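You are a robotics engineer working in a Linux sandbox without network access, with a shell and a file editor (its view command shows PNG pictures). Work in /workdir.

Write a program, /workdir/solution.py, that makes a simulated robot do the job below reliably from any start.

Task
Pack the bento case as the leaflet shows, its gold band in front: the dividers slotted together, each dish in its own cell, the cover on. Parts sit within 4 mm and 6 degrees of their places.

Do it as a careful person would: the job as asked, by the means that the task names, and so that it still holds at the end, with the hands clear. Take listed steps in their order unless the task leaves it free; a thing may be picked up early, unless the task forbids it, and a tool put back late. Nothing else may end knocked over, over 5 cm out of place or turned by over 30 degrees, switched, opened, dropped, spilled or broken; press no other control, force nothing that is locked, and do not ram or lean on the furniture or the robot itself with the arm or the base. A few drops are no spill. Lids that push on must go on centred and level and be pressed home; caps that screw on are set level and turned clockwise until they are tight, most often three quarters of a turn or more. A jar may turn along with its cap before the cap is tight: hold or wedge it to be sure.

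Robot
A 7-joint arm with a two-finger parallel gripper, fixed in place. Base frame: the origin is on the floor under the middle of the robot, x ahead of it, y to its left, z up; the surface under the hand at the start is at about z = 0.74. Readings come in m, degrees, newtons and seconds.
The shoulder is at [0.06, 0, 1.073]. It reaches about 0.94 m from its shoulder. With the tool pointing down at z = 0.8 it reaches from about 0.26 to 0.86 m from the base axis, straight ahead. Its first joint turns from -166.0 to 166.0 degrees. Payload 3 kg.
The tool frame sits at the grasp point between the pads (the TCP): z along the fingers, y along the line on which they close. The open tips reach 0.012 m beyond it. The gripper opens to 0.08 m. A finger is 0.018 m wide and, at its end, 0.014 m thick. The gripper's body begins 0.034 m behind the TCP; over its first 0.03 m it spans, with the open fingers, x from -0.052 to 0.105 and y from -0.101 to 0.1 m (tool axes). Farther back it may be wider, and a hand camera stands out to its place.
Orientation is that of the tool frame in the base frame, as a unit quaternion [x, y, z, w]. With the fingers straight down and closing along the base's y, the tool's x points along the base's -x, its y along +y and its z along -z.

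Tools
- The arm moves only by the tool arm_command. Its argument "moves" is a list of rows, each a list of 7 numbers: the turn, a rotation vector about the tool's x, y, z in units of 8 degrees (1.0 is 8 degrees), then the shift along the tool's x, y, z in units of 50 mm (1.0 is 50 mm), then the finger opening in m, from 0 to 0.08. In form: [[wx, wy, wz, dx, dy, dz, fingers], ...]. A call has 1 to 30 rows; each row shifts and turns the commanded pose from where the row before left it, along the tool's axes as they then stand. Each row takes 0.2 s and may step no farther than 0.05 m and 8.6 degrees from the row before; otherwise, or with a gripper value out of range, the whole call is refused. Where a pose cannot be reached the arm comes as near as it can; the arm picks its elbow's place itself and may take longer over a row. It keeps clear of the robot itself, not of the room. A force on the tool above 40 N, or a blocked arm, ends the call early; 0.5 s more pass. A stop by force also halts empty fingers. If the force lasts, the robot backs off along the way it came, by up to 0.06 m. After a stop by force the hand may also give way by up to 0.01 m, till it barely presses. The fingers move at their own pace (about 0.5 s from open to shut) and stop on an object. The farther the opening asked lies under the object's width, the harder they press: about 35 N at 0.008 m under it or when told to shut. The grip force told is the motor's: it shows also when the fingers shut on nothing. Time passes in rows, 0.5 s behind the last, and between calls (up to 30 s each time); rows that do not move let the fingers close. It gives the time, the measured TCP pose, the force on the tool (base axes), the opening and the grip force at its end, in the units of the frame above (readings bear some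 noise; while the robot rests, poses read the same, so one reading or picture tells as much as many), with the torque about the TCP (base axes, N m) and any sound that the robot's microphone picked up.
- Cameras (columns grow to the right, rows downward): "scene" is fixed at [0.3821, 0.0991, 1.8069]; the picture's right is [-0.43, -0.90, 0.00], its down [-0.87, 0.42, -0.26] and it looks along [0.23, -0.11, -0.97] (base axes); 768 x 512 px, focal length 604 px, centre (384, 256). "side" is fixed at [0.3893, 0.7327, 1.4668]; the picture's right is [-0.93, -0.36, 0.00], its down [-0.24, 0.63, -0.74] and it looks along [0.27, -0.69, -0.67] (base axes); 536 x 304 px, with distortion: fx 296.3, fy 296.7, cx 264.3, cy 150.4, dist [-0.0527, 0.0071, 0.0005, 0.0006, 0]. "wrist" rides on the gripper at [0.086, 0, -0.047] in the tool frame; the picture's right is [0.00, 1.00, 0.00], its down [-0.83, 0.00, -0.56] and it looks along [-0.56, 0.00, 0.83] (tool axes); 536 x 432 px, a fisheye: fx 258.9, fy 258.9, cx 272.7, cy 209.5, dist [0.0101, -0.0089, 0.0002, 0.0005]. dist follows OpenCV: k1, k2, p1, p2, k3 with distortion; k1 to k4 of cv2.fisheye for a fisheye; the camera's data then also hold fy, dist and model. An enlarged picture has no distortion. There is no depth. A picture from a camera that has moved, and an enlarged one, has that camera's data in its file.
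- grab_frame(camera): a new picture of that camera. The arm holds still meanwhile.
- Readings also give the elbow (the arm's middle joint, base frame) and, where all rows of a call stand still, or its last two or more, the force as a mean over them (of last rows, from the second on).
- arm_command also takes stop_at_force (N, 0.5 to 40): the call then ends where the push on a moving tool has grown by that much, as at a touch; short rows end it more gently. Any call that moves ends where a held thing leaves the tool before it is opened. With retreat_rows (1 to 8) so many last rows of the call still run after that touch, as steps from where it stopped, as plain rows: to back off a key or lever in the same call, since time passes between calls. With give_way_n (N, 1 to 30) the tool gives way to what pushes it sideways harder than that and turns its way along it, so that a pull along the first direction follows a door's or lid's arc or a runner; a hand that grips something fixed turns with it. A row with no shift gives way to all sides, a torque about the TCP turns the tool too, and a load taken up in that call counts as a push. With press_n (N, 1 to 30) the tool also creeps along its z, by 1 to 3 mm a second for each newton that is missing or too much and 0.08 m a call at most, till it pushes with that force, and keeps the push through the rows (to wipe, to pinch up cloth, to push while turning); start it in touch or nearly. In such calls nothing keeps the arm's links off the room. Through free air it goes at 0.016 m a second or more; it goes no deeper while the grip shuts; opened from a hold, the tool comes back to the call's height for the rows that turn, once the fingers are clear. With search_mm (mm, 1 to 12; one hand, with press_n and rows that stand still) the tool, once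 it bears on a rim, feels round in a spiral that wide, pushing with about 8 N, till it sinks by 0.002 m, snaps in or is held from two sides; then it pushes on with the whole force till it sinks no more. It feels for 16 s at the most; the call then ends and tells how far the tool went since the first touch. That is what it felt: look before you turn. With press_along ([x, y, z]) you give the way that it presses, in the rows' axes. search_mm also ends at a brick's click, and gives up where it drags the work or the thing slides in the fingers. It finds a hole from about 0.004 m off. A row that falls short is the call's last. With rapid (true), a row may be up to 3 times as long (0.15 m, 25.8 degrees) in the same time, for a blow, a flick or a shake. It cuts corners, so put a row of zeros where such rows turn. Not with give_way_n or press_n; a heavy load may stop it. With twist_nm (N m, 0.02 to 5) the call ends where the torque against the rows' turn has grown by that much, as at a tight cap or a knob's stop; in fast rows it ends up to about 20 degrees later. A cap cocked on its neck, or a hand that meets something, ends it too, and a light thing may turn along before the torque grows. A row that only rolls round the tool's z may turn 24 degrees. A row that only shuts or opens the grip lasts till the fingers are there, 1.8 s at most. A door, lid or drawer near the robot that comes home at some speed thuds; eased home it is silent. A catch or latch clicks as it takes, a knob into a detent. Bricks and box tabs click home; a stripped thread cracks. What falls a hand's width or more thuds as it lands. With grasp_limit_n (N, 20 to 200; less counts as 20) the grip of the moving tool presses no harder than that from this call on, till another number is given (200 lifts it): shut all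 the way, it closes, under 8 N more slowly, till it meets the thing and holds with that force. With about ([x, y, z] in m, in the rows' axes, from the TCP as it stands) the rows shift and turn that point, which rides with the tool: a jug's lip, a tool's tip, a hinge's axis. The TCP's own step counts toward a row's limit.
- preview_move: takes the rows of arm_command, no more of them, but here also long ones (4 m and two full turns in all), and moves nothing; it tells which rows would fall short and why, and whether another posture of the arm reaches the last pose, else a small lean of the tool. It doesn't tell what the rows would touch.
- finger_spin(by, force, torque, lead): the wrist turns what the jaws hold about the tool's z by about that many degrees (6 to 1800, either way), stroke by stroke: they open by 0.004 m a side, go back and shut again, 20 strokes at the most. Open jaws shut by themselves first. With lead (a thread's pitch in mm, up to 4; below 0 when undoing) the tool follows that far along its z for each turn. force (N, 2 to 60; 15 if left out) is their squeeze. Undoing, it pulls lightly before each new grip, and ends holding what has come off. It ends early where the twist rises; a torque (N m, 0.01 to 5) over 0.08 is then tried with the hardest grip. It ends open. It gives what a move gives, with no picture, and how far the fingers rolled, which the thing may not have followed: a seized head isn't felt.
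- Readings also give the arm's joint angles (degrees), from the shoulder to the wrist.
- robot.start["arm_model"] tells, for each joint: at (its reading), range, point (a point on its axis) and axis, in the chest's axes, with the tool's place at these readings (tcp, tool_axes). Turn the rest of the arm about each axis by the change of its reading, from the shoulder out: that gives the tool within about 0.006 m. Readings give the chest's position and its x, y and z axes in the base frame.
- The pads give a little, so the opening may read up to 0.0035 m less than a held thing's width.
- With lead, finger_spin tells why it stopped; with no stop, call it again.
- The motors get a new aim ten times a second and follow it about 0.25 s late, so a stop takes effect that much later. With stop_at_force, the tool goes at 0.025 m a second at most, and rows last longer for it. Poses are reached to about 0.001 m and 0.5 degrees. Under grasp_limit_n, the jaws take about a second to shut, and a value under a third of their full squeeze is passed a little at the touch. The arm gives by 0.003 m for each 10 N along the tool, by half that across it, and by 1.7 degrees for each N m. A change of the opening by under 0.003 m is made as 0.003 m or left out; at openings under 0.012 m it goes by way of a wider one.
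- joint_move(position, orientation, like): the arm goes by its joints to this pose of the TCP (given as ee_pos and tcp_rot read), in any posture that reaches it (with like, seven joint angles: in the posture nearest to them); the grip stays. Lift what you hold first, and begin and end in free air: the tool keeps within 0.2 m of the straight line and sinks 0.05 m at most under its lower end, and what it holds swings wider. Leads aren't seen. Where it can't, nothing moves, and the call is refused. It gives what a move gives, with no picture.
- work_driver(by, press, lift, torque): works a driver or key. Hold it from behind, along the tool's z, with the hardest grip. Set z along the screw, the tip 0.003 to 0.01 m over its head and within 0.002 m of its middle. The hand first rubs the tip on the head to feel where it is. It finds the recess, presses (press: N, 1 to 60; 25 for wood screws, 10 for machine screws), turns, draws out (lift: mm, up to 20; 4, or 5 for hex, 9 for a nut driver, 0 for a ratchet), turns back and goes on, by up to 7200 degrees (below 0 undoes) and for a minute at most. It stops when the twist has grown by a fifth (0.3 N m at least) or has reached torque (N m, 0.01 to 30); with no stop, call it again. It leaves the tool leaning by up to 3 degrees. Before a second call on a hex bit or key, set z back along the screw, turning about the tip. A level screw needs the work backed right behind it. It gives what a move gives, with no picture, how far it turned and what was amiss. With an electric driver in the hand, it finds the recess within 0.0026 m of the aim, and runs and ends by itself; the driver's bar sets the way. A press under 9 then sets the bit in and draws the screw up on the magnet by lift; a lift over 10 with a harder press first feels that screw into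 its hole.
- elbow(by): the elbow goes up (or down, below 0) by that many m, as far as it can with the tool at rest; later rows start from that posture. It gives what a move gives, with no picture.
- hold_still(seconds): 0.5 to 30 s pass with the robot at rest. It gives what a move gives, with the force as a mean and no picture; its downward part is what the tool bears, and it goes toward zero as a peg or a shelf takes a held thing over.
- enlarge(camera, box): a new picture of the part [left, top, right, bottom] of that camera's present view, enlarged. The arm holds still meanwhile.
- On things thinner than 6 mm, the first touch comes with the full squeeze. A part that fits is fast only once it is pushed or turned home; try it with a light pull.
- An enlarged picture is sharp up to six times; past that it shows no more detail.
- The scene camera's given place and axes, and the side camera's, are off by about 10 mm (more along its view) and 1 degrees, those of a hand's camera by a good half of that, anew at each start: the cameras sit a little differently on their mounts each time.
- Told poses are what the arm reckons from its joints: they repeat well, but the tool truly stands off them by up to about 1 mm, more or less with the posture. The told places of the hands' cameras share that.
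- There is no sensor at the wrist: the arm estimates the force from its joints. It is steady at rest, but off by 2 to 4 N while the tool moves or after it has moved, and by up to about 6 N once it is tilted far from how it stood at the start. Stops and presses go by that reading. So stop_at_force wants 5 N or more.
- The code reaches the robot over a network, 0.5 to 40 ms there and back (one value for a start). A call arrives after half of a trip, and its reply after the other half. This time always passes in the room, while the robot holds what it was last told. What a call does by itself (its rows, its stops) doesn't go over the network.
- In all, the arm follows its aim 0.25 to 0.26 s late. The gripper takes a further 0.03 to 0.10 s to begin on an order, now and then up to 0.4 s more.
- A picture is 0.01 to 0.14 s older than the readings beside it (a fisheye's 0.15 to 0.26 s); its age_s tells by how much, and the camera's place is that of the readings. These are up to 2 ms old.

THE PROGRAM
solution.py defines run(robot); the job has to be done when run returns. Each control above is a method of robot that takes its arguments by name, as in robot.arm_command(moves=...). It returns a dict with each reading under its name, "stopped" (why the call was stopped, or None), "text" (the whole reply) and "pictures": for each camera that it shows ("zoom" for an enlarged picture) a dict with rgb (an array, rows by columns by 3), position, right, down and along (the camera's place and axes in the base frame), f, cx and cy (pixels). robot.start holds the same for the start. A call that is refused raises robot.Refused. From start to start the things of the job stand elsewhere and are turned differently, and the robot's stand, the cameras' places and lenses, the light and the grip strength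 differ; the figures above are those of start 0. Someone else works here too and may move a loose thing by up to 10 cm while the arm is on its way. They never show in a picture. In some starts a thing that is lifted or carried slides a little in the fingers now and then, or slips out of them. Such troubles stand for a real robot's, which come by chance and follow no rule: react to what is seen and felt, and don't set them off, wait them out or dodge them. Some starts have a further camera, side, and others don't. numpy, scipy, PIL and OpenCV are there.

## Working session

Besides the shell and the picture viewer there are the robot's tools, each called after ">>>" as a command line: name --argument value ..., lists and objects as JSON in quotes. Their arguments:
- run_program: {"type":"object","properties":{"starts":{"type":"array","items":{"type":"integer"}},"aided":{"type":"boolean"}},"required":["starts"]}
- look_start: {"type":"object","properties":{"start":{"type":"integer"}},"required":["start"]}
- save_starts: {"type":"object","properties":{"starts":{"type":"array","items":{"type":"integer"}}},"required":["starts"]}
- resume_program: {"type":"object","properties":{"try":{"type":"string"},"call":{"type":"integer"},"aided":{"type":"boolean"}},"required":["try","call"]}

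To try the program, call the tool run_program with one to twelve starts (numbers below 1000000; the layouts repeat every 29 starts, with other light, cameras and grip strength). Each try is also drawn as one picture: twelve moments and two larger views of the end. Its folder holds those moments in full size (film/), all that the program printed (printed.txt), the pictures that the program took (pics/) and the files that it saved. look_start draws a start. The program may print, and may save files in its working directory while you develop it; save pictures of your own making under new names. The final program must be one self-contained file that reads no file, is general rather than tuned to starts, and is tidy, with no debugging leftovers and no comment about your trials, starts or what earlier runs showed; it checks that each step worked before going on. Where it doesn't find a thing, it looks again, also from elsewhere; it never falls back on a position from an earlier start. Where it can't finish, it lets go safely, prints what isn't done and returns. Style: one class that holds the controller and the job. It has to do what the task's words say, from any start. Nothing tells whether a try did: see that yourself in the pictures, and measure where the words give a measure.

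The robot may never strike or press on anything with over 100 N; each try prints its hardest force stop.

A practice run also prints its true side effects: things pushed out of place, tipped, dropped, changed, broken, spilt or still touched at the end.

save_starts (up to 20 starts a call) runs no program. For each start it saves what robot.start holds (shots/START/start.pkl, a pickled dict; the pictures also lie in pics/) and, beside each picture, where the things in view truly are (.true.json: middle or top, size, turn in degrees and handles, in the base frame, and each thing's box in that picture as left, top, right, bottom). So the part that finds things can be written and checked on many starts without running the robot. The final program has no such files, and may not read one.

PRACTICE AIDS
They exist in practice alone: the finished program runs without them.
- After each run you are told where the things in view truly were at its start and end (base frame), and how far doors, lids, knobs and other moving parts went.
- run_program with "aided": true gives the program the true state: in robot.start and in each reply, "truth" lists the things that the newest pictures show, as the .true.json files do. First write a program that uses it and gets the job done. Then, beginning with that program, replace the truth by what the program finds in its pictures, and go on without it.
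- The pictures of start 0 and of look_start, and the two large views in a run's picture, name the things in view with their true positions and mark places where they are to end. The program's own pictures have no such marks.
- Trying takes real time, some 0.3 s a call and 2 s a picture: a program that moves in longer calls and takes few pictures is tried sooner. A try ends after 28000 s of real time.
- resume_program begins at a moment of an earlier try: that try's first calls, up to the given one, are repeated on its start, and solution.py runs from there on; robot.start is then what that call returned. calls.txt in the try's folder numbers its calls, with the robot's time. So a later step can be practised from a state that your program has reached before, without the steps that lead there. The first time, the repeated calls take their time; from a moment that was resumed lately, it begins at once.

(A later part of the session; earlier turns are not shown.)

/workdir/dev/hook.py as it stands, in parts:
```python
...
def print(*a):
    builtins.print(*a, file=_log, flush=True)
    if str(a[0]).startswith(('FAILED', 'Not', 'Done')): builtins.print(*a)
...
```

```bash
cd /workdir && sed -n 20,62p runs/045_start223/calls.txt | awk '{printf "%s:%s:%s ", $1,$2,substr($4,1,4)}'; echo; echo; awk '$2>195 && $2<290' runs/046_start232/calls.txt | awk '{printf "%s:%s:%s ", $1,$2,substr($4,1,4)}'; echo; ls runs/046_start232/pics | grep png | tr '\n' ' '; cat runs/046_start232/pics/030_zoom.json
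```

```text
20:27.1:hold 21:27.1:enla 22:30.3:arm_ 23:31.8:hold 24:31.8:enla 25:35.7:arm_ 26:37.6:arm_ 27:39.1:hold 28:39.1:enla 29:39.9:arm_ 30:41.6:arm_ 31:43.1:arm_ 32:44.0:arm_ 33:45.2:arm_ 34:46.3:arm_ 35:47.3:join 36:48.6:arm_ 37:50.5:arm_ 38:52.1:hold 39:52.1:enla 40:53.2:arm_ 41:55.3:arm_ 42:56.6:arm_ 43:57.5:arm_ 44:58.6:arm_ 45:59.8:arm_ 46:60.5:join 47:62.2:arm_ 48:64.1:arm_ 49:65.7:hold 50:65.7:enla 51:66.8:arm_ 52:69.0:arm_ 53:70.5:hold 54:71.6:arm_ 55:74.1:arm_ 56:75.0:arm_ 57:76.1:arm_ 58:77.4:arm_ 59:78.1:join 60:79.8:arm_ 61:81.8:arm_ 62:83.2:hold 

131:195.6:arm_ 132:196.7:arm_ 133:198.0:arm_ 134:198.8:join 135:199.9:arm_ 136:201.4:hold 137:201.4:enla 138:201.4:enla 139:204.0:arm_ 140:205.5:hold 141:205.5:enla 142:209.5:arm_ 143:211.0:hold 144:211.0:enla 145:213.3:arm_ 146:215.0:arm_ 147:216.6:arm_ 148:217.9:arm_ 149:219.1:arm_ 150:220.4:arm_ 151:221.5:arm_ 152:222.6:join 153:223.3:arm_ 154:224.8:hold 155:224.8:enla 156:226.0:arm_ 157:227.5:hold 158:227.5:enla 159:230.1:arm_ 160:231.8:arm_ 161:232.9:arm_ 162:234.2:arm_ 163:235.5:arm_ 164:236.6:arm_ 165:237.8:arm_ 166:238.5:join 167:239.2:arm_ 168:240.7:hold 169:240.7:enla 170:242.9:arm_ 171:244.6:arm_ 172:245.7:arm_ 173:247.0:arm_ 174:249.5:arm_ 175:251.0:hold 176:251.0:enla 177:252.3:arm_ 178:254.4:arm_ 179:255.8:arm_ 180:256.9:arm_ 181:258.1:arm_ 182:259.2:arm_ 183:260.0:join 184:261.5:hold 185:261.5:enla 186:264.2:arm_ 187:265.8:hold 188:265.8:enla 189:267.9:arm_ 190:269.6:arm_ 191:271.2:arm_ 192:272.5:arm_ 193:275.1:arm_ 194:276.6:hold 195:276.6:enla 196:277.9:arm_ 197:280.0:arm_ 198:281.4:arm_ 199:282.5:arm_ 200:283.6:arm_ 201:284.7:arm_ 202:285.5:join 203:287.0:hold 204:287.0:enla 205:289.4:arm_ 
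000_scene.png 000_side.png 000_wrist.png 001_zoom.png 002_zoom.png 006_zoom.png 007_zoom.png 010_zoom.png 014_zoom.png 018_zoom.png 021_zoom.png 025_zoom.png 029_zoom.png 034_zoom.png 044_zoom.png 047_zoom.png 060_zoom.png 061_zoom.png 065_zoom.png 070_zoom.png 080_zoom.png 083_zoom.png 096_zoom.png 097_zoom.png 101_zoom.png 106_zoom.png 115_zoom.png 119_zoom.png 132_zoom.png 133_zoom.png 136_zoom.png 141_zoom.png 150_zoom.png 154_zoom.png 165_zoom.png 166_zoom.png 170_zoom.png 173_zoom.png 185_zoom.png 188_zoom.png 200_zoom.png 208_zoom.png 218_zoom.png 221_zoom.png 229_zoom.png 239_zoom.png 242_zoom.png 250_zoom.png 259_zoom.png 263_zoom.png 270_zoom.png 280_zoom.png 283_zoom.png 291_zoom.png 300_zoom.png 303_zoom.png 311_zoom.png 320_zoom.png 324_zoom.png 331_zoom.png 341_zoom.png 344_zoom.png 351_zoom.png 361_zoom.png 364_zoom.png 371_zoom.png 381_zoom.png 384_zoom.png 387_zoom.png 390_zoom.png 394_zoom.png 402_zoom.png 413_zoom.png cat: runs/046_start232/pics/030_zoom.json: No such file or directory
```

```bash
cd /workdir && ls runs/045_start223/pics | grep png | head -20 | tr '\n' ' '; python - <<'E'
import cv2,numpy as np,glob
def row(d,idx):
    f=sorted(glob.glob(d+'/pics/*_zoom.png'))
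    T=[]
    for i in idx:
        t=cv2.resize(cv2.imread(f[i]),(380,380)); cv2.putText(t,d[-6:]+' '+f[i][-12:-9],(5,20),0,.6,(0,0,255),2); T.append(t)
    return np.hstack(T)
cv2.imwrite('tmp/a.png',np.vstack([row('runs/045_start223',[8,9,10,11,12]),row('runs/046_start232',[28,29,30,31,32]),row('runs/046_start232',[33,34,35,36,37])]))
E
```

```text
000_scene.png 000_side.png 000_wrist.png 001_zoom.png 002_zoom.png 006_zoom.png 007_zoom.png 011_zoom.png 014_zoom.png 018_zoom.png 022_zoom.png 025_zoom.png 029_zoom.png 034_zoom.png 047_zoom.png 061_zoom.png 077_zoom.png 087_zoom.png 090_zoom.png 103_zoom.png 
```

View /workdir/tmp/a.png

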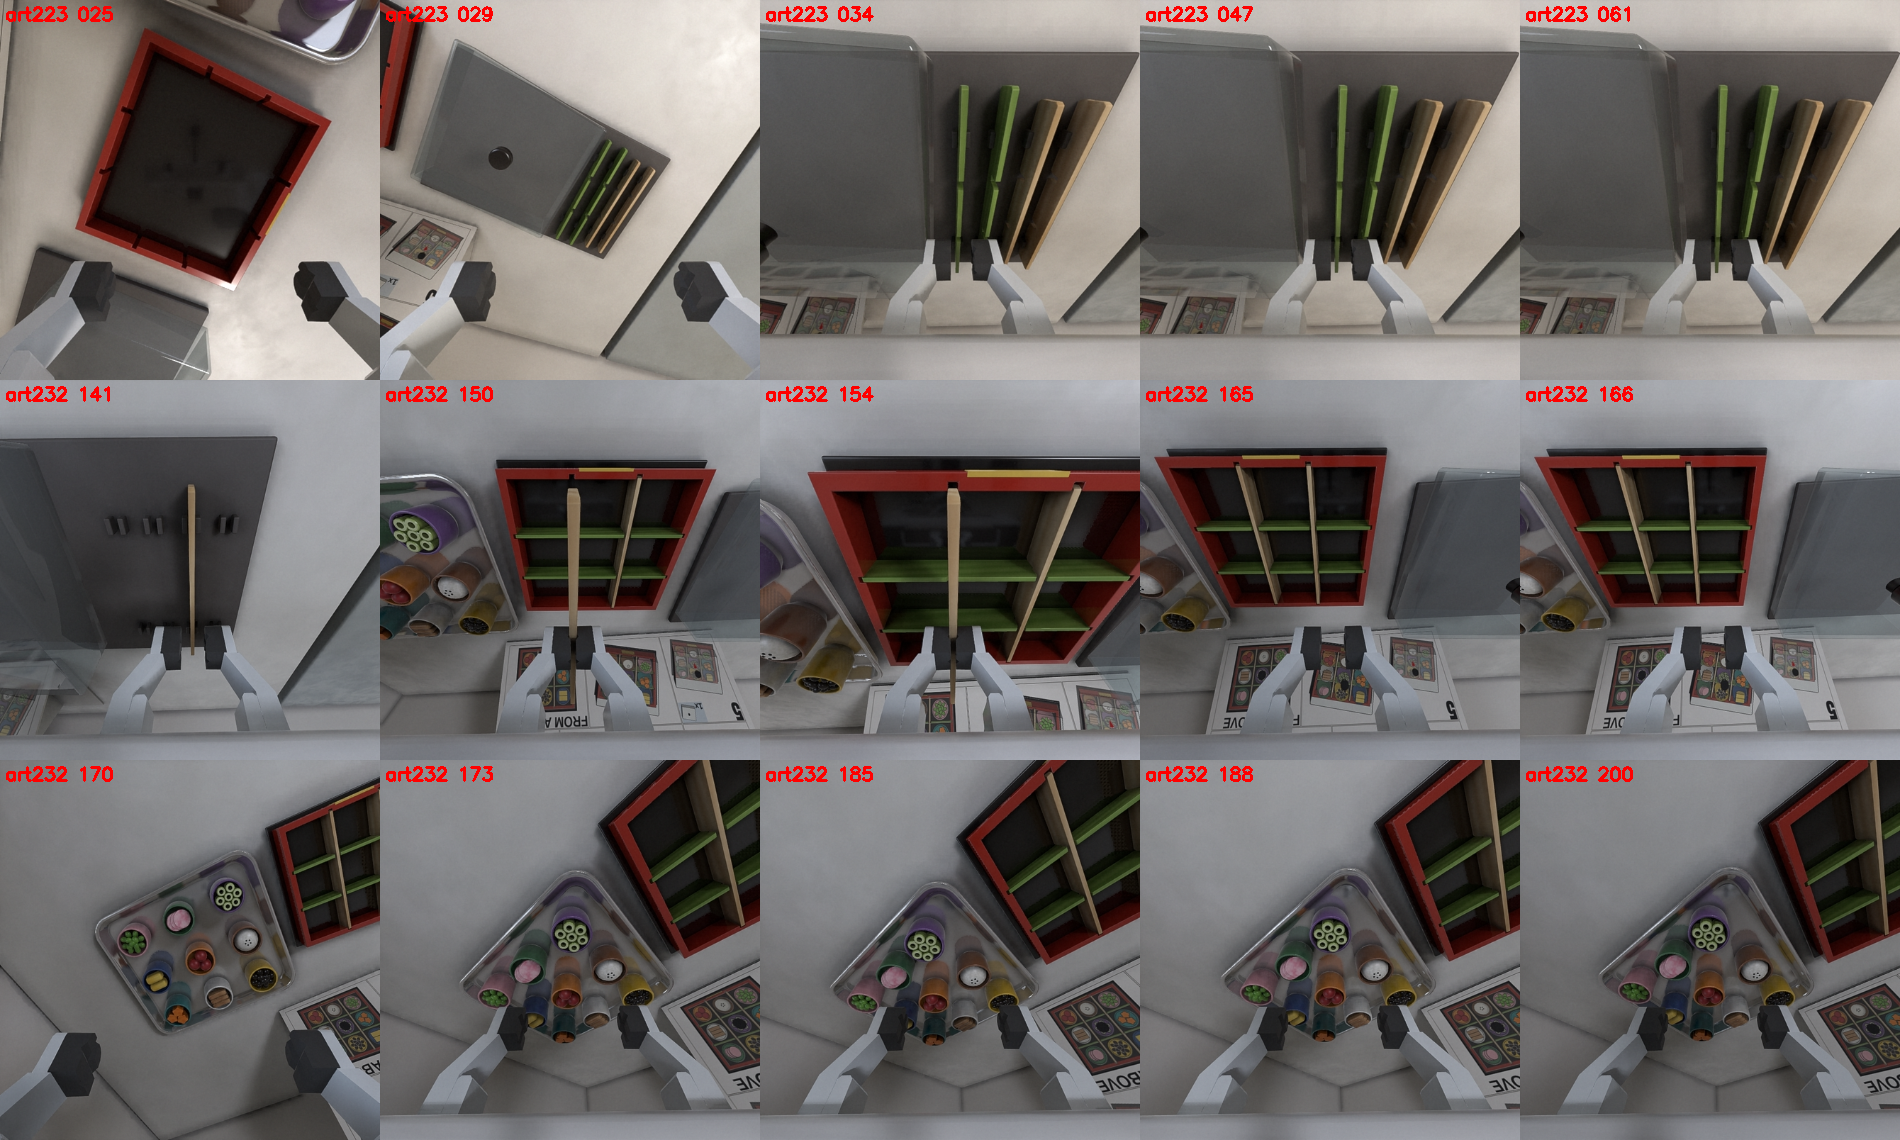

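```bash
cd /workdir && python - <<'E'
import cv2,numpy as np,glob
T=[]
for n in (216,217,220,221,224,226):
    d=glob.glob(f'runs/04[56]_start{n}')[0]
    f=sorted(glob.glob(d+'/film/*'))
    if n==216: print([x.split('/')[-1] for x in f])
    z=sorted(glob.glob(d+'/pics/*_zoom.png'))
    t=cv2.resize(cv2.imread(z[-1]),(500,500))[::-1,::-1].copy(); cv2.putText(t,str(n),(5,490),0,.8,(0,0,255),2); T.append(t)
cv2.imwrite('tmp/a.png',np.vstack([np.hstack(T[:3]),np.hstack(T[3:])]))
E
```

```text
['00_0s.png', '01_23s.png', '02_50s.png', '03_80s.png', '04_107s.png', '05_138s.png', '06_178s.png', '07_220s.png', '08_273s.png', '09_356s.png', '10_441s.png', '11_533s.png']
```

View /workdir/tmp/a.png

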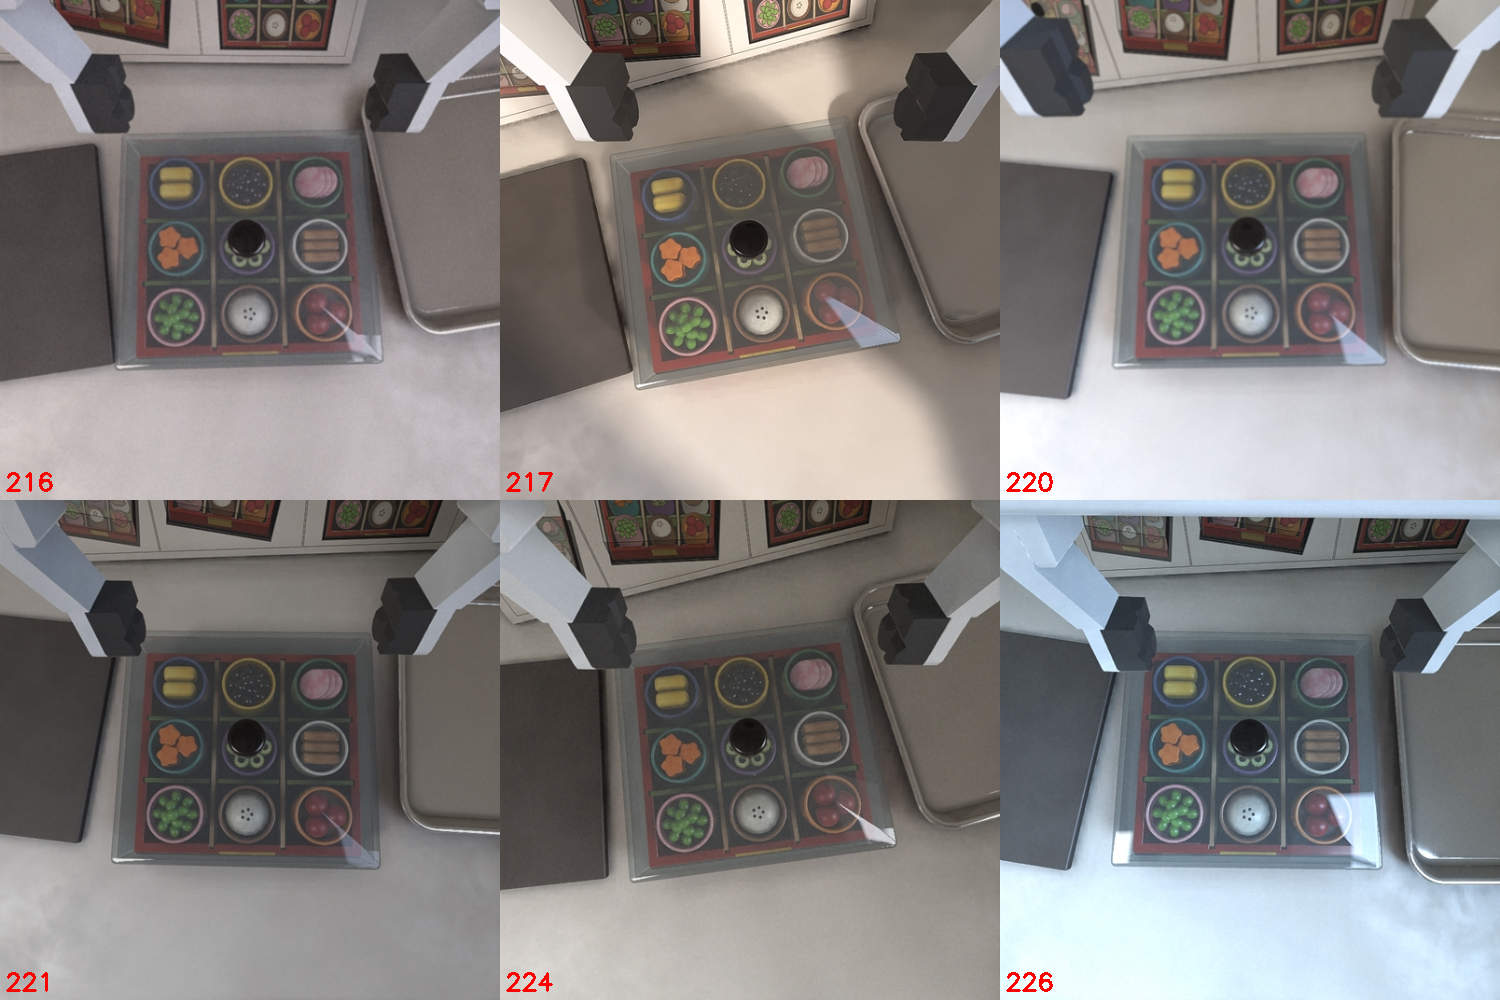

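>>> run_program --starts '[252,281,310,248,277,306,255,284,261,290,243,272]'

```text
start 252: the program ran to its end; ended at 502 s after 343 calls; force stops 0; side effects: none; picture: runs/048_start252/film.png
truly, at the start (base frame, m): bento case middle [0.641, -0.118, 0.756], turned -95.0 degrees; long green divider middle [0.695, 0.304, 0.761], turned -4.0 degrees; short pale divider middle [0.698, 0.358, 0.761], turned -4.0 degrees; long green divider middle [0.693, 0.277, 0.761], turned -4.0 degrees; short pale divider middle [0.696, 0.331, 0.761], turned -4.0 degrees; clear cover middle [0.666, 0.153, 0.79], turned 83.0 degrees; blue omelette dish middle [0.662, -0.465, 0.764], turned -90.0 degrees; yellow black bean dish middle [0.736, -0.309, 0.764], turned -90.0 degrees; green radish dish middle [0.588, -0.387, 0.764], turned -90.0 degrees; teal carrot dish middle [0.736, -0.465, 0.764], turned -90.0 degrees; purple knotweed dish middle [0.588, -0.309, 0.764], turned -90.0 degrees; white pork dish middle [0.736, -0.387, 0.764], turned -90.0 degrees; pink soy bean dish middle [0.588, -0.465, 0.764], turned -90.0 degrees; brown rice dish middle [0.662, -0.309, 0.764], turned -90.0 degrees; orange plum dish middle [0.662, -0.387, 0.764], turned -90.0 degrees; square steel tray middle [0.662, -0.387, 0.75], turned -90.0 degrees
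truly, at the end (base frame, m): bento case middle [0.642, -0.12, 0.756], turned -95.0 degrees; long green divider middle [0.614, -0.118, 0.76], turned 85.0 degrees; short pale divider middle [0.646, -0.089, 0.76], turned -5.0 degrees; long green divider middle [0.67, -0.123, 0.76], turned 85.0 degrees; short pale divider middle [0.64, -0.151, 0.76], turned -5.0 degrees; clear cover middle [0.642, -0.12, 0.789], turned 84.0 degrees; blue omelette dish middle [0.705, -0.065, 0.77], turned -96.0 degrees; yellow black bean dish middle [0.699, -0.125, 0.77], turned -95.0 degrees; green radish dish middle [0.692, -0.187, 0.77], turned -94.0 degrees; teal carrot dish middle [0.648, -0.059, 0.77], turned -95.0 degrees; purple knotweed dish middle [0.643, -0.12, 0.77], turned -95.0 degrees; white pork dish middle [0.637, -0.18, 0.77], turned -97.0 degrees; pink soy bean dish middle [0.593, -0.055, 0.77], turned -95.0 degrees; brown rice dish middle [0.587, -0.115, 0.77], turned -95.0 degrees; orange plum dish middle [0.581, -0.176, 0.77], turned -95.0 degrees; bento leaflet middle [0.938, -0.072, 0.873], turned -88.0 degrees
Done: the bento case is packed.

start 281: the program ran to its end; ended at 518 s after 359 calls; force stops 0; side effects: none; picture: runs/048_start281/film.png
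truly, at the start (base frame, m): bento case middle [0.64, -0.118, 0.756], turned -95.0 degrees; long green divider middle [0.695, 0.304, 0.761], turned -4.0 degrees; short pale divider middle [0.699, 0.358, 0.761], turned -4.0 degrees; long green divider middle [0.693, 0.277, 0.761], turned -4.0 degrees; short pale divider middle [0.697, 0.331, 0.761], turned -4.0 degrees; clear cover middle [0.666, 0.153, 0.79], turned 83.0 degrees; blue omelette dish middle [0.662, -0.465, 0.764], turned -90.0 degrees; yellow black bean dish middle [0.736, -0.309, 0.764], turned -90.0 degrees; green radish dish middle [0.588, -0.387, 0.764], turned -90.0 degrees; teal carrot dish middle [0.736, -0.465, 0.764], turned -90.0 degrees; purple knotweed dish middle [0.588, -0.309, 0.764], turned -90.0 degrees; white pork dish middle [0.736, -0.387, 0.764], turned -90.0 degrees; pink soy bean dish middle [0.588, -0.465, 0.764], turned -90.0 degrees; brown rice dish middle [0.662, -0.309, 0.764], turned -90.0 degrees; orange plum dish middle [0.662, -0.387, 0.764], turned -90.0 degrees; divider board middle [0.688, 0.208, 0.749], turned -94.0 degrees
truly, at the end (base frame, m): bento case middle [0.641, -0.121, 0.756], turned -96.0 degrees; long green divider middle [0.613, -0.118, 0.76], turned 84.0 degrees; short pale divider middle [0.638, -0.151, 0.76], turned -6.0 degrees; long green divider middle [0.669, -0.124, 0.76], turned 84.0 degrees; short pale divider middle [0.644, -0.09, 0.76], turned -6.0 degrees; clear cover middle [0.641, -0.121, 0.789], turned 85.0 degrees; blue omelette dish middle [0.703, -0.066, 0.77], turned -96.0 degrees; yellow black bean dish middle [0.697, -0.126, 0.77], turned -96.0 degrees; green radish dish middle [0.692, -0.188, 0.77], turned -96.0 degrees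; teal carrot dish middle [0.647, -0.06, 0.77], turned -95.0 degrees; purple knotweed dish middle [0.641, -0.121, 0.77], turned -94.0 degrees; white pork dish middle [0.634, -0.181, 0.77], turned -96.0 degrees; pink soy bean dish middle [0.591, -0.056, 0.77], turned -97.0 degrees; brown rice dish middle [0.586, -0.116, 0.77], turned -95.0 degrees; orange plum dish middle [0.579, -0.176, 0.77], turned -94.0 degrees; bento leaflet middle [0.938, -0.072, 0.873], turned -88.0 degrees
Done: the bento case is packed.

start 310: the program ran to its end; ended at 527 s after 370 calls; force stops 0; side effects: none; picture: runs/048_start310/film.png
truly, at the start (base frame, m): bento case middle [0.64, -0.118, 0.756], turned -95.0 degrees; long green divider middle [0.695, 0.304, 0.761], turned -4.0 degrees; short pale divider middle [0.699, 0.358, 0.761], turned -4.0 degrees; long green divider middle [0.693, 0.277, 0.761], turned -4.0 degrees; short pale divider middle [0.697, 0.331, 0.761], turned -4.0 degrees; clear cover middle [0.666, 0.153, 0.79], turned 83.0 degrees; blue omelette dish middle [0.662, -0.465, 0.764], turned -90.0 degrees; yellow black bean dish middle [0.736, -0.309, 0.764], turned -90.0 degrees; green radish dish middle [0.588, -0.387, 0.764], turned -90.0 degrees; teal carrot dish middle [0.736, -0.465, 0.764], turned -90.0 degrees; purple knotweed dish middle [0.588, -0.309, 0.764], turned -90.0 degrees; white pork dish middle [0.736, -0.387, 0.764], turned -90.0 degrees; pink soy bean dish middle [0.588, -0.465, 0.764], turned -90.0 degrees; brown rice dish middle [0.662, -0.309, 0.764], turned -90.0 degrees; orange plum dish middle [0.662, -0.387, 0.764], turned -90.0 degrees; divider board middle [0.688, 0.208, 0.749], turned -94.0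 degrees
truly, at the end (base frame, m): bento case middle [0.644, -0.12, 0.756], turned -95.0 degrees; long green divider middle [0.616, -0.118, 0.76], turned 85.0 degrees; short pale divider middle [0.642, -0.151, 0.76], turned -5.0 degrees; long green divider middle [0.672, -0.123, 0.76], turned 85.0 degrees; short pale divider middle [0.647, -0.09, 0.76], turned -5.0 degrees; clear cover middle [0.645, -0.12, 0.789], turned 85.0 degrees; blue omelette dish middle [0.705, -0.064, 0.77], turned -95.0 degrees; yellow black bean dish middle [0.7, -0.125, 0.77], turned -95.0 degrees; green radish dish middle [0.695, -0.186, 0.77], turned -94.0 degrees; teal carrot dish middle [0.648, -0.06, 0.77], turned -95.0 degrees; purple knotweed dish middle [0.645, -0.121, 0.77], turned -95.0 degrees; white pork dish middle [0.64, -0.18, 0.77], turned -96.0 degrees; pink soy bean dish middle [0.593, -0.055, 0.77], turned -95.0 degrees; brown rice dish middle [0.588, -0.116, 0.77], turned -95.0 degrees; orange plum dish middle [0.583, -0.177, 0.77], turned -95.0 degrees; bento leaflet middle [0.938, -0.072, 0.873], turned -88.0 degrees
Done: the bento case is packed.

start 248: the program ran to its end; ended at 619 s after 421 calls; force stops 0; side effects: none; picture: runs/048_start248/film.png
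truly, at the start (base frame, m): bento case middle [0.622, -0.019, 0.756], turned 86.0 degrees; long green divider middle [0.61, 0.394, 0.761], turned 8.0 degrees; short pale divider middle [0.602, 0.448, 0.761], turned 8.0 degrees; long green divider middle [0.614, 0.368, 0.761], turned 8.0 degrees; short pale divider middle [0.606, 0.421, 0.761], turned 8.0 degrees; clear cover middle [0.633, 0.235, 0.79], turned -82.0 degrees; blue omelette dish middle [0.613, -0.364, 0.764], turned -89.0 degrees; yellow black bean dish middle [0.684, -0.206, 0.764], turned -89.0 degrees; green radish dish middle [0.538, -0.287, 0.764], turned -89.0 degrees; teal carrot dish middle [0.687, -0.362, 0.764], turned -89.0 degrees; purple knotweed dish middle [0.536, -0.209, 0.764], turned -89.0 degrees; white pork dish middle [0.686, -0.284, 0.764], turned -89.0 degrees; pink soy bean dish middle [0.539, -0.365, 0.764], turned -89.0 degrees; brown rice dish middle [0.61, -0.208, 0.764], turned -89.0 degrees; orange plum dish middle [0.612, -0.286, 0.764], turned -89.0 degrees; square steel tray middle [0.612, -0.286, 0.75], turned -89.0 degrees
truly, at the end (base frame, m): bento case middle [0.625, -0.022, 0.756], turned -94.0 degrees; long green divider middle [0.597, -0.019, 0.76], turned 86.0 degrees; short pale divider middle [0.628, 0.009, 0.76], turned -4.0 degrees; long green divider middle [0.653, -0.024, 0.76], turned 86.0 degrees; short pale divider middle [0.623, -0.052, 0.76], turned -4.0 degrees; clear cover middle [0.625, -0.021, 0.789], turned -94.0 degrees; blue omelette dish middle [0.686, 0.035, 0.77], turned -93.0 degrees; yellow black bean dish middle [0.682, -0.026, 0.77], turned -94.0 degrees; green radish dish middle [0.677, -0.087, 0.77], turned -94.0 degrees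; teal carrot dish middle [0.63, 0.04, 0.77], turned -95.0 degrees; purple knotweed dish middle [0.625, -0.021, 0.77], turned -94.0 degrees; white pork dish middle [0.622, -0.083, 0.77], turned -93.0 degrees; pink soy bean dish middle [0.574, 0.044, 0.77], turned -95.0 degrees; brown rice dish middle [0.57, -0.018, 0.77], turned -94.0 degrees; orange plum dish middle [0.566, -0.079, 0.77], turned -94.0 degrees; bento leaflet middle [0.886, 0.024, 0.873], turned -93.0 degrees
Done: the bento case is packed.

start 277: the program ran to its end; ended at 655 s after 442 calls; force stops 0; side effects: none; picture: runs/048_start277/film.png
truly, at the start (base frame, m): bento case middle [0.622, -0.019, 0.756], turned 86.0 degrees; long green divider middle [0.61, 0.394, 0.761], turned 8.0 degrees; short pale divider middle [0.602, 0.447, 0.761], turned 8.0 degrees; long green divider middle [0.614, 0.367, 0.761], turned 8.0 degrees; short pale divider middle [0.606, 0.421, 0.761], turned 8.0 degrees; clear cover middle [0.634, 0.235, 0.79], turned -82.0 degrees; blue omelette dish middle [0.613, -0.364, 0.764], turned -89.0 degrees; yellow black bean dish middle [0.684, -0.206, 0.764], turned -89.0 degrees; green radish dish middle [0.538, -0.287, 0.764], turned -89.0 degrees; teal carrot dish middle [0.687, -0.362, 0.764], turned -89.0 degrees; purple knotweed dish middle [0.536, -0.209, 0.764], turned -89.0 degrees; white pork dish middle [0.686, -0.284, 0.764], turned -89.0 degrees; pink soy bean dish middle [0.539, -0.365, 0.764], turned -89.0 degrees; brown rice dish middle [0.61, -0.208, 0.764], turned -89.0 degrees; orange plum dish middle [0.612, -0.286, 0.764], turned -89.0 degrees
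truly, at the end (base frame, m): bento case middle [0.625, -0.021, 0.756], turned -94.0 degrees; long green divider middle [0.597, -0.019, 0.76], turned 86.0 degrees; short pale divider middle [0.623, -0.051, 0.76], turned -4.0 degrees; long green divider middle [0.653, -0.023, 0.76], turned 86.0 degrees; short pale divider middle [0.628, 0.01, 0.76], turned -4.0 degrees; clear cover middle [0.626, -0.021, 0.789], turned -94.0 degrees; blue omelette dish middle [0.686, 0.036, 0.77], turned -94.0 degrees; yellow black bean dish middle [0.682, -0.025, 0.77], turned -95.0 degrees; green radish dish middle [0.678, -0.086, 0.77], turned -92.0 degrees; teal carrot dish middle [0.629, 0.039, 0.77], turned -94.0 degrees; purple knotweed dish middle [0.625, -0.022, 0.77], turned -93.0 degrees; white pork dish middle [0.621, -0.082, 0.77], turned -94.0 degrees; pink soy bean dish middle [0.574, 0.044, 0.77], turned -94.0 degrees; brown rice dish middle [0.57, -0.018, 0.77], turned -93.0 degrees; orange plum dish middle [0.565, -0.079, 0.77], turned -94.0 degrees; bento leaflet middle [0.886, 0.024, 0.873], turned -93.0 degrees
Done: the bento case is packed.

start 306: the program ran to its end; ended at 637 s after 421 calls; force stops 1, the hardest at 40 N; side effects: none; picture: runs/048_start306/film.png
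truly, at the start (base frame, m): bento case middle [0.622, -0.019, 0.756], turned 86.0 degrees; long green divider middle [0.61, 0.394, 0.761], turned 8.0 degrees; short pale divider middle [0.602, 0.448, 0.761], turned 8.0 degrees; long green divider middle [0.614, 0.368, 0.761], turned 8.0 degrees; short pale divider middle [0.606, 0.421, 0.761], turned 8.0 degrees; clear cover middle [0.633, 0.235, 0.79], turned -82.0 degrees; blue omelette dish middle [0.613, -0.364, 0.764], turned -89.0 degrees; yellow black bean dish middle [0.684, -0.206, 0.764], turned -89.0 degrees; green radish dish middle [0.538, -0.287, 0.764], turned -89.0 degrees; teal carrot dish middle [0.687, -0.362, 0.764], turned -89.0 degrees; purple knotweed dish middle [0.536, -0.209, 0.764], turned -89.0 degrees; white pork dish middle [0.686, -0.284, 0.764], turned -89.0 degrees; pink soy bean dish middle [0.539, -0.365, 0.764], turned -89.0 degrees; brown rice dish middle [0.61, -0.208, 0.764], turned -89.0 degrees; orange plum dish middle [0.612, -0.286, 0.764], turned -89.0 degrees; divider board middle [0.624, 0.299, 0.749], turned -82.0 degrees
truly, at the end (base frame, m): bento case middle [0.625, -0.023, 0.756], turned -95.0 degrees; long green divider middle [0.597, -0.02, 0.76], turned 85.0 degrees; short pale divider middle [0.623, -0.053, 0.76], turned -5.0 degrees; long green divider middle [0.654, -0.025, 0.76], turned 85.0 degrees; short pale divider middle [0.628, 0.008, 0.76], turned -5.0 degrees; clear cover middle [0.624, -0.023, 0.789], turned -95.0 degrees; blue omelette dish middle [0.687, 0.033, 0.77], turned -95.0 degrees; yellow black bean dish middle [0.681, -0.028, 0.77], turned -96.0 degrees; green radish dish middle [0.677, -0.088, 0.77], turned -94.0 degrees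; teal carrot dish middle [0.631, 0.038, 0.77], turned -94.0 degrees; purple knotweed dish middle [0.625, -0.023, 0.77], turned -95.0 degrees; white pork dish middle [0.62, -0.083, 0.77], turned -94.0 degrees; pink soy bean dish middle [0.574, 0.043, 0.77], turned -95.0 degrees; brown rice dish middle [0.569, -0.018, 0.77], turned -95.0 degrees; orange plum dish middle [0.565, -0.079, 0.77], turned -95.0 degrees; bento leaflet middle [0.886, 0.024, 0.873], turned -93.0 degrees
Done: the bento case is packed.

start 255: the program ran to its end; ended at 545 s after 381 calls; force stops 0; side effects: none; picture: runs/048_start255/film.png
truly, at the start (base frame, m): bento case middle [0.496, 0.472, 0.756], turned -43.0 degrees; long green divider middle [0.22, 0.786, 0.761], turned 38.0 degrees; short pale divider middle [0.187, 0.828, 0.761], turned 38.0 degrees; long green divider middle [0.237, 0.765, 0.761], turned 38.0 degrees; short pale divider middle [0.203, 0.807, 0.761], turned 38.0 degrees; clear cover middle [0.312, 0.651, 0.79], turned -150.0 degrees; blue omelette dish middle [0.762, 0.234, 0.764], turned -43.0 degrees; yellow black bean dish middle [0.697, 0.394, 0.764], turned -43.0 degrees; green radish dish middle [0.654, 0.233, 0.764], turned -43.0 degrees; teal carrot dish middle [0.812, 0.288, 0.764], turned -43.0 degrees; purple knotweed dish middle [0.597, 0.286, 0.764], turned -43.0 degrees; white pork dish middle [0.755, 0.341, 0.764], turned -43.0 degrees; pink soy bean dish middle [0.711, 0.18, 0.764], turned -43.0 degrees; brown rice dish middle [0.647, 0.34, 0.764], turned -43.0 degrees; orange plum dish middle [0.704, 0.287, 0.764], turned -43.0 degrees; divider board middle [0.279, 0.71, 0.749], turned -52.0 degrees
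truly, at the end (base frame, m): bento case middle [0.5, 0.473, 0.756], turned -43.0 degrees; long green divider middle [0.48, 0.453, 0.76], turned 137.0 degrees; short pale divider middle [0.522, 0.453, 0.76], turned 47.0 degrees; long green divider middle [0.519, 0.494, 0.76], turned 137.0 degrees; short pale divider middle [0.477, 0.495, 0.76], turned 47.0 degrees; clear cover middle [0.498, 0.473, 0.789], turned 137.0 degrees; blue omelette dish middle [0.494, 0.557, 0.77], turned -44.0 degrees; yellow black bean dish middle [0.538, 0.516, 0.77], turned -42.0 degrees; green radish dish middle [0.583, 0.473, 0.77], turned -43.0 degrees; teal carrot dish middle [0.456, 0.515, 0.77], turned -41.0 degrees; purple knotweed dish middle [0.501, 0.474, 0.77], turned -42.0 degrees; white pork dish middle [0.545, 0.432, 0.77], turned -44.0 degrees; pink soy bean dish middle [0.416, 0.474, 0.77], turned -43.0 degrees; brown rice dish middle [0.461, 0.433, 0.77], turned -43.0 degrees; orange plum dish middle [0.506, 0.391, 0.77], turned -43.0 degrees; bento leaflet middle [0.725, 0.665, 0.873], turned -39.0 degrees
Done: the bento case is packed.

start 284: the program ran to its end; ended at 559 s after 384 calls; force stops 0; side effects: none; picture: runs/048_start284/film.png
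truly, at the start (base frame, m): bento case middle [0.496, 0.472, 0.756], turned -43.0 degrees; long green divider middle [0.22, 0.786, 0.761], turned 38.0 degrees; short pale divider middle [0.187, 0.828, 0.761], turned 38.0 degrees; long green divider middle [0.237, 0.765, 0.761], turned 38.0 degrees; short pale divider middle [0.203, 0.807, 0.761], turned 38.0 degrees; clear cover middle [0.312, 0.651, 0.79], turned -150.0 degrees; blue omelette dish middle [0.762, 0.234, 0.764], turned -43.0 degrees; yellow black bean dish middle [0.697, 0.394, 0.764], turned -43.0 degrees; green radish dish middle [0.654, 0.233, 0.764], turned -43.0 degrees; teal carrot dish middle [0.812, 0.288, 0.764], turned -43.0 degrees; purple knotweed dish middle [0.597, 0.286, 0.764], turned -43.0 degrees; white pork dish middle [0.755, 0.341, 0.764], turned -43.0 degrees; pink soy bean dish middle [0.711, 0.18, 0.764], turned -43.0 degrees; brown rice dish middle [0.647, 0.34, 0.764], turned -43.0 degrees; orange plum dish middle [0.704, 0.287, 0.764], turned -43.0 degrees
truly, at the end (base frame, m): bento case middle [0.5, 0.473, 0.756], turned -43.0 degrees; long green divider middle [0.48, 0.453, 0.76], turned 137.0 degrees; short pale divider middle [0.477, 0.494, 0.76], turned 47.0 degrees; long green divider middle [0.519, 0.493, 0.76], turned 137.0 degrees; short pale divider middle [0.522, 0.452, 0.76], turned 47.0 degrees; clear cover middle [0.499, 0.472, 0.789], turned 137.0 degrees; blue omelette dish middle [0.495, 0.555, 0.77], turned -45.0 degrees; yellow black bean dish middle [0.539, 0.514, 0.77], turned -42.0 degrees; green radish dish middle [0.583, 0.472, 0.77], turned -42.0 degrees; teal carrot dish middle [0.456, 0.515, 0.77], turned -43.0 degrees; purple knotweed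 dish middle [0.5, 0.473, 0.77], turned -43.0 degrees; white pork dish middle [0.544, 0.43, 0.77], turned -44.0 degrees; pink soy bean dish middle [0.416, 0.474, 0.77], turned -44.0 degrees; brown rice dish middle [0.462, 0.432, 0.77], turned -42.0 degrees; orange plum dish middle [0.506, 0.39, 0.77], turned -43.0 degrees; bento leaflet middle [0.725, 0.665, 0.873], turned -39.0 degrees
Done: the bento case is packed.

start 261: the program ran to its end; ended at 506 s after 352 calls; force stops 0; side effects: none; picture: runs/048_start261/film.png
truly, at the start (base frame, m): bento case middle [0.633, -0.018, 0.756], turned -95.0 degrees; long green divider middle [0.698, 0.395, 0.761], turned -2.0 degrees; short pale divider middle [0.699, 0.449, 0.761], turned -2.0 degrees; long green divider middle [0.697, 0.368, 0.761], turned -2.0 degrees; short pale divider middle [0.699, 0.422, 0.761], turned -2.0 degrees; clear cover middle [0.68, 0.227, 0.79], turned 174.0 degrees; blue omelette dish middle [0.659, -0.363, 0.764], turned -91.0 degrees; yellow black bean dish middle [0.735, -0.208, 0.764], turned -91.0 degrees; green radish dish middle [0.586, -0.283, 0.764], turned -91.0 degrees; teal carrot dish middle [0.733, -0.364, 0.764], turned -91.0 degrees; purple knotweed dish middle [0.587, -0.205, 0.764], turned -91.0 degrees; white pork dish middle [0.734, -0.286, 0.764], turned -91.0 degrees; pink soy bean dish middle [0.585, -0.361, 0.764], turned -91.0 degrees; brown rice dish middle [0.661, -0.207, 0.764], turned -91.0 degrees; orange plum dish middle [0.66, -0.285, 0.764], turned -91.0 degrees
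truly, at the end (base frame, m): bento case middle [0.637, -0.021, 0.756], turned -95.0 degrees; long green divider middle [0.609, -0.019, 0.76], turned 85.0 degrees; short pale divider middle [0.639, 0.01, 0.76], turned -5.0 degrees; long green divider middle [0.664, -0.023, 0.76], turned 85.0 degrees; short pale divider middle [0.634, -0.052, 0.76], turned -5.0 degrees; clear cover middle [0.636, -0.021, 0.789], turned 85.0 degrees; blue omelette dish middle [0.698, 0.035, 0.77], turned -95.0 degrees; yellow black bean dish middle [0.693, -0.026, 0.77], turned -93.0 degrees; green radish dish middle [0.688, -0.087, 0.77], turned -92.0 degrees; teal carrot dish middle [0.643, 0.039, 0.77], turned -94.0 degrees; purple knotweed dish middle [0.636, -0.021, 0.77], turned -94.0 degrees; white pork dish middle [0.632, -0.082, 0.77], turned -95.0 degrees; pink soy bean dish middle [0.586, 0.043, 0.77], turned -95.0 degrees; brown rice dish middle [0.582, -0.017, 0.77], turned -94.0 degrees; orange plum dish middle [0.576, -0.078, 0.77], turned -95.0 degrees; bento leaflet middle [0.932, 0.008, 0.873], turned -90.0 degrees
Done: the bento case is packed.

start 290: the program ran to its end; ended at 509 s after 357 calls; force stops 0; side effects: none; picture: runs/048_start290/film.png
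truly, at the start (base frame, m): bento case middle [0.633, -0.018, 0.756], turned -95.0 degrees; long green divider middle [0.698, 0.395, 0.761], turned -2.0 degrees; short pale divider middle [0.699, 0.449, 0.761], turned -2.0 degrees; long green divider middle [0.697, 0.368, 0.761], turned -2.0 degrees; short pale divider middle [0.699, 0.422, 0.761], turned -2.0 degrees; clear cover middle [0.68, 0.227, 0.79], turned 174.0 degrees; blue omelette dish middle [0.659, -0.363, 0.764], turned -91.0 degrees; yellow black bean dish middle [0.735, -0.208, 0.764], turned -91.0 degrees; green radish dish middle [0.586, -0.283, 0.764], turned -91.0 degrees; teal carrot dish middle [0.733, -0.364, 0.764], turned -91.0 degrees; purple knotweed dish middle [0.587, -0.205, 0.764], turned -91.0 degrees; white pork dish middle [0.734, -0.286, 0.764], turned -91.0 degrees; pink soy bean dish middle [0.585, -0.361, 0.764], turned -91.0 degrees; brown rice dish middle [0.661, -0.207, 0.764], turned -91.0 degrees; orange plum dish middle [0.66, -0.285, 0.764], turned -91.0 degrees; square steel tray middle [0.66, -0.285, 0.75], turned -91.0 degrees
truly, at the end (base frame, m): bento case middle [0.634, -0.023, 0.756], turned -94.0 degrees; long green divider middle [0.606, -0.02, 0.76], turned 86.0 degrees; short pale divider middle [0.632, -0.053, 0.76], turned -4.0 degrees; long green divider middle [0.662, -0.024, 0.76], turned 86.0 degrees; short pale divider middle [0.636, 0.008, 0.76], turned -4.0 degrees; clear cover middle [0.635, -0.023, 0.789], turned 86.0 degrees; blue omelette dish middle [0.695, 0.034, 0.77], turned -96.0 degrees; yellow black bean dish middle [0.69, -0.027, 0.77], turned -96.0 degrees; green radish dish middle [0.685, -0.088, 0.77], turned -95.0 degrees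; teal carrot dish middle [0.639, 0.037, 0.77], turned -95.0 degrees; purple knotweed dish middle [0.633, -0.024, 0.77], turned -95.0 degrees; white pork dish middle [0.628, -0.083, 0.77], turned -95.0 degrees; pink soy bean dish middle [0.583, 0.042, 0.77], turned -95.0 degrees; brown rice dish middle [0.578, -0.019, 0.77], turned -94.0 degrees; orange plum dish middle [0.574, -0.08, 0.77], turned -94.0 degrees; bento leaflet middle [0.932, 0.008, 0.873], turned -90.0 degrees
Done: the bento case is packed.

start 243: the program ran to its end; ended at 554 s after 382 calls; force stops 0; side effects: none; picture: runs/048_start243/film.png
truly, at the start (base frame, m): bento case middle [0.507, 0.493, 0.756], turned -46.0 degrees; long green divider middle [0.222, 0.782, 0.761], turned 41.0 degrees; short pale divider middle [0.186, 0.823, 0.761], turned 41.0 degrees; long green divider middle [0.24, 0.762, 0.761], turned 41.0 degrees; short pale divider middle [0.204, 0.802, 0.761], turned 41.0 degrees; clear cover middle [0.328, 0.661, 0.79], turned -49.0 degrees; blue omelette dish middle [0.76, 0.255, 0.764], turned -48.0 degrees; yellow black bean dish middle [0.711, 0.421, 0.764], turned -48.0 degrees; green radish dish middle [0.653, 0.264, 0.764], turned -48.0 degrees; teal carrot dish middle [0.815, 0.305, 0.764], turned -48.0 degrees; purple knotweed dish middle [0.601, 0.322, 0.764], turned -48.0 degrees; white pork dish middle [0.763, 0.363, 0.764], turned -48.0 degrees; pink soy bean dish middle [0.705, 0.206, 0.764], turned -48.0 degrees; brown rice dish middle [0.656, 0.372, 0.764], turned -48.0 degrees; orange plum dish middle [0.708, 0.314, 0.764], turned -48.0 degrees
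truly, at the end (base frame, m): bento case middle [0.508, 0.493, 0.756], turned -45.0 degrees; long green divider middle [0.488, 0.473, 0.76], turned 135.0 degrees; short pale divider middle [0.53, 0.472, 0.76], turned 45.0 degrees; long green divider middle [0.528, 0.513, 0.76], turned 135.0 degrees; short pale divider middle [0.487, 0.515, 0.76], turned 45.0 degrees; clear cover middle [0.509, 0.494, 0.789], turned -46.0 degrees; blue omelette dish middle [0.506, 0.576, 0.77], turned -46.0 degrees; yellow black bean dish middle [0.548, 0.533, 0.77], turned -46.0 degrees; green radish dish middle [0.592, 0.489, 0.77], turned -44.0 degrees; teal carrot dish middle [0.466, 0.536, 0.77], turned -44.0 degrees; purple knotweed dish middle [0.508, 0.492, 0.77], turned -45.0 degrees; white pork dish middle [0.551, 0.45, 0.77], turned -46.0 degrees; pink soy bean dish middle [0.426, 0.497, 0.77], turned -46.0 degrees; brown rice dish middle [0.469, 0.452, 0.77], turned -45.0 degrees; orange plum dish middle [0.512, 0.41, 0.77], turned -46.0 degrees; bento leaflet middle [0.709, 0.664, 0.873], turned -46.0 degrees
Done: the bento case is packed.

start 272: the program ran to its end; ended at 553 s after 381 calls; force stops 0; side effects: none; picture: runs/048_start272/film.png
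truly, at the start (base frame, m): bento case middle [0.507, 0.493, 0.756], turned -46.0 degrees; long green divider middle [0.222, 0.782, 0.761], turned 41.0 degrees; short pale divider middle [0.186, 0.823, 0.761], turned 41.0 degrees; long green divider middle [0.24, 0.762, 0.761], turned 41.0 degrees; short pale divider middle [0.204, 0.802, 0.761], turned 41.0 degrees; clear cover middle [0.328, 0.661, 0.79], turned -49.0 degrees; blue omelette dish middle [0.76, 0.255, 0.764], turned -48.0 degrees; yellow black bean dish middle [0.711, 0.421, 0.764], turned -48.0 degrees; green radish dish middle [0.653, 0.264, 0.764], turned -48.0 degrees; teal carrot dish middle [0.815, 0.305, 0.764], turned -48.0 degrees; purple knotweed dish middle [0.601, 0.322, 0.764], turned -48.0 degrees; white pork dish middle [0.763, 0.363, 0.764], turned -48.0 degrees; pink soy bean dish middle [0.705, 0.206, 0.764], turned -48.0 degrees; brown rice dish middle [0.656, 0.372, 0.764], turned -48.0 degrees; orange plum dish middle [0.708, 0.314, 0.764], turned -48.0 degrees; divider board middle [0.285, 0.71, 0.749], turned -49.0 degrees
truly, at the end (base frame, m): bento case middle [0.512, 0.494, 0.756], turned -46.0 degrees; long green divider middle [0.492, 0.475, 0.76], turned 134.0 degrees; short pale divider middle [0.491, 0.517, 0.76], turned 44.0 degrees; long green divider middle [0.533, 0.514, 0.76], turned 134.0 degrees; short pale divider middle [0.534, 0.473, 0.76], turned 44.0 degrees; clear cover middle [0.511, 0.495, 0.789], turned -46.0 degrees; blue omelette dish middle [0.511, 0.577, 0.77], turned -46.0 degrees; yellow black bean dish middle [0.554, 0.533, 0.77], turned -47.0 degrees; green radish dish middle [0.596, 0.489, 0.77], turned -46.0 degrees; teal carrot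 dish middle [0.47, 0.539, 0.77], turned -46.0 degrees; purple knotweed dish middle [0.512, 0.496, 0.77], turned -46.0 degrees; white pork dish middle [0.555, 0.45, 0.77], turned -48.0 degrees; pink soy bean dish middle [0.43, 0.5, 0.77], turned -47.0 degrees; brown rice dish middle [0.472, 0.456, 0.77], turned -46.0 degrees; orange plum dish middle [0.514, 0.411, 0.77], turned -46.0 degrees; bento leaflet middle [0.709, 0.664, 0.873], turned -46.0 degrees
Done: the bento case is packed.
```

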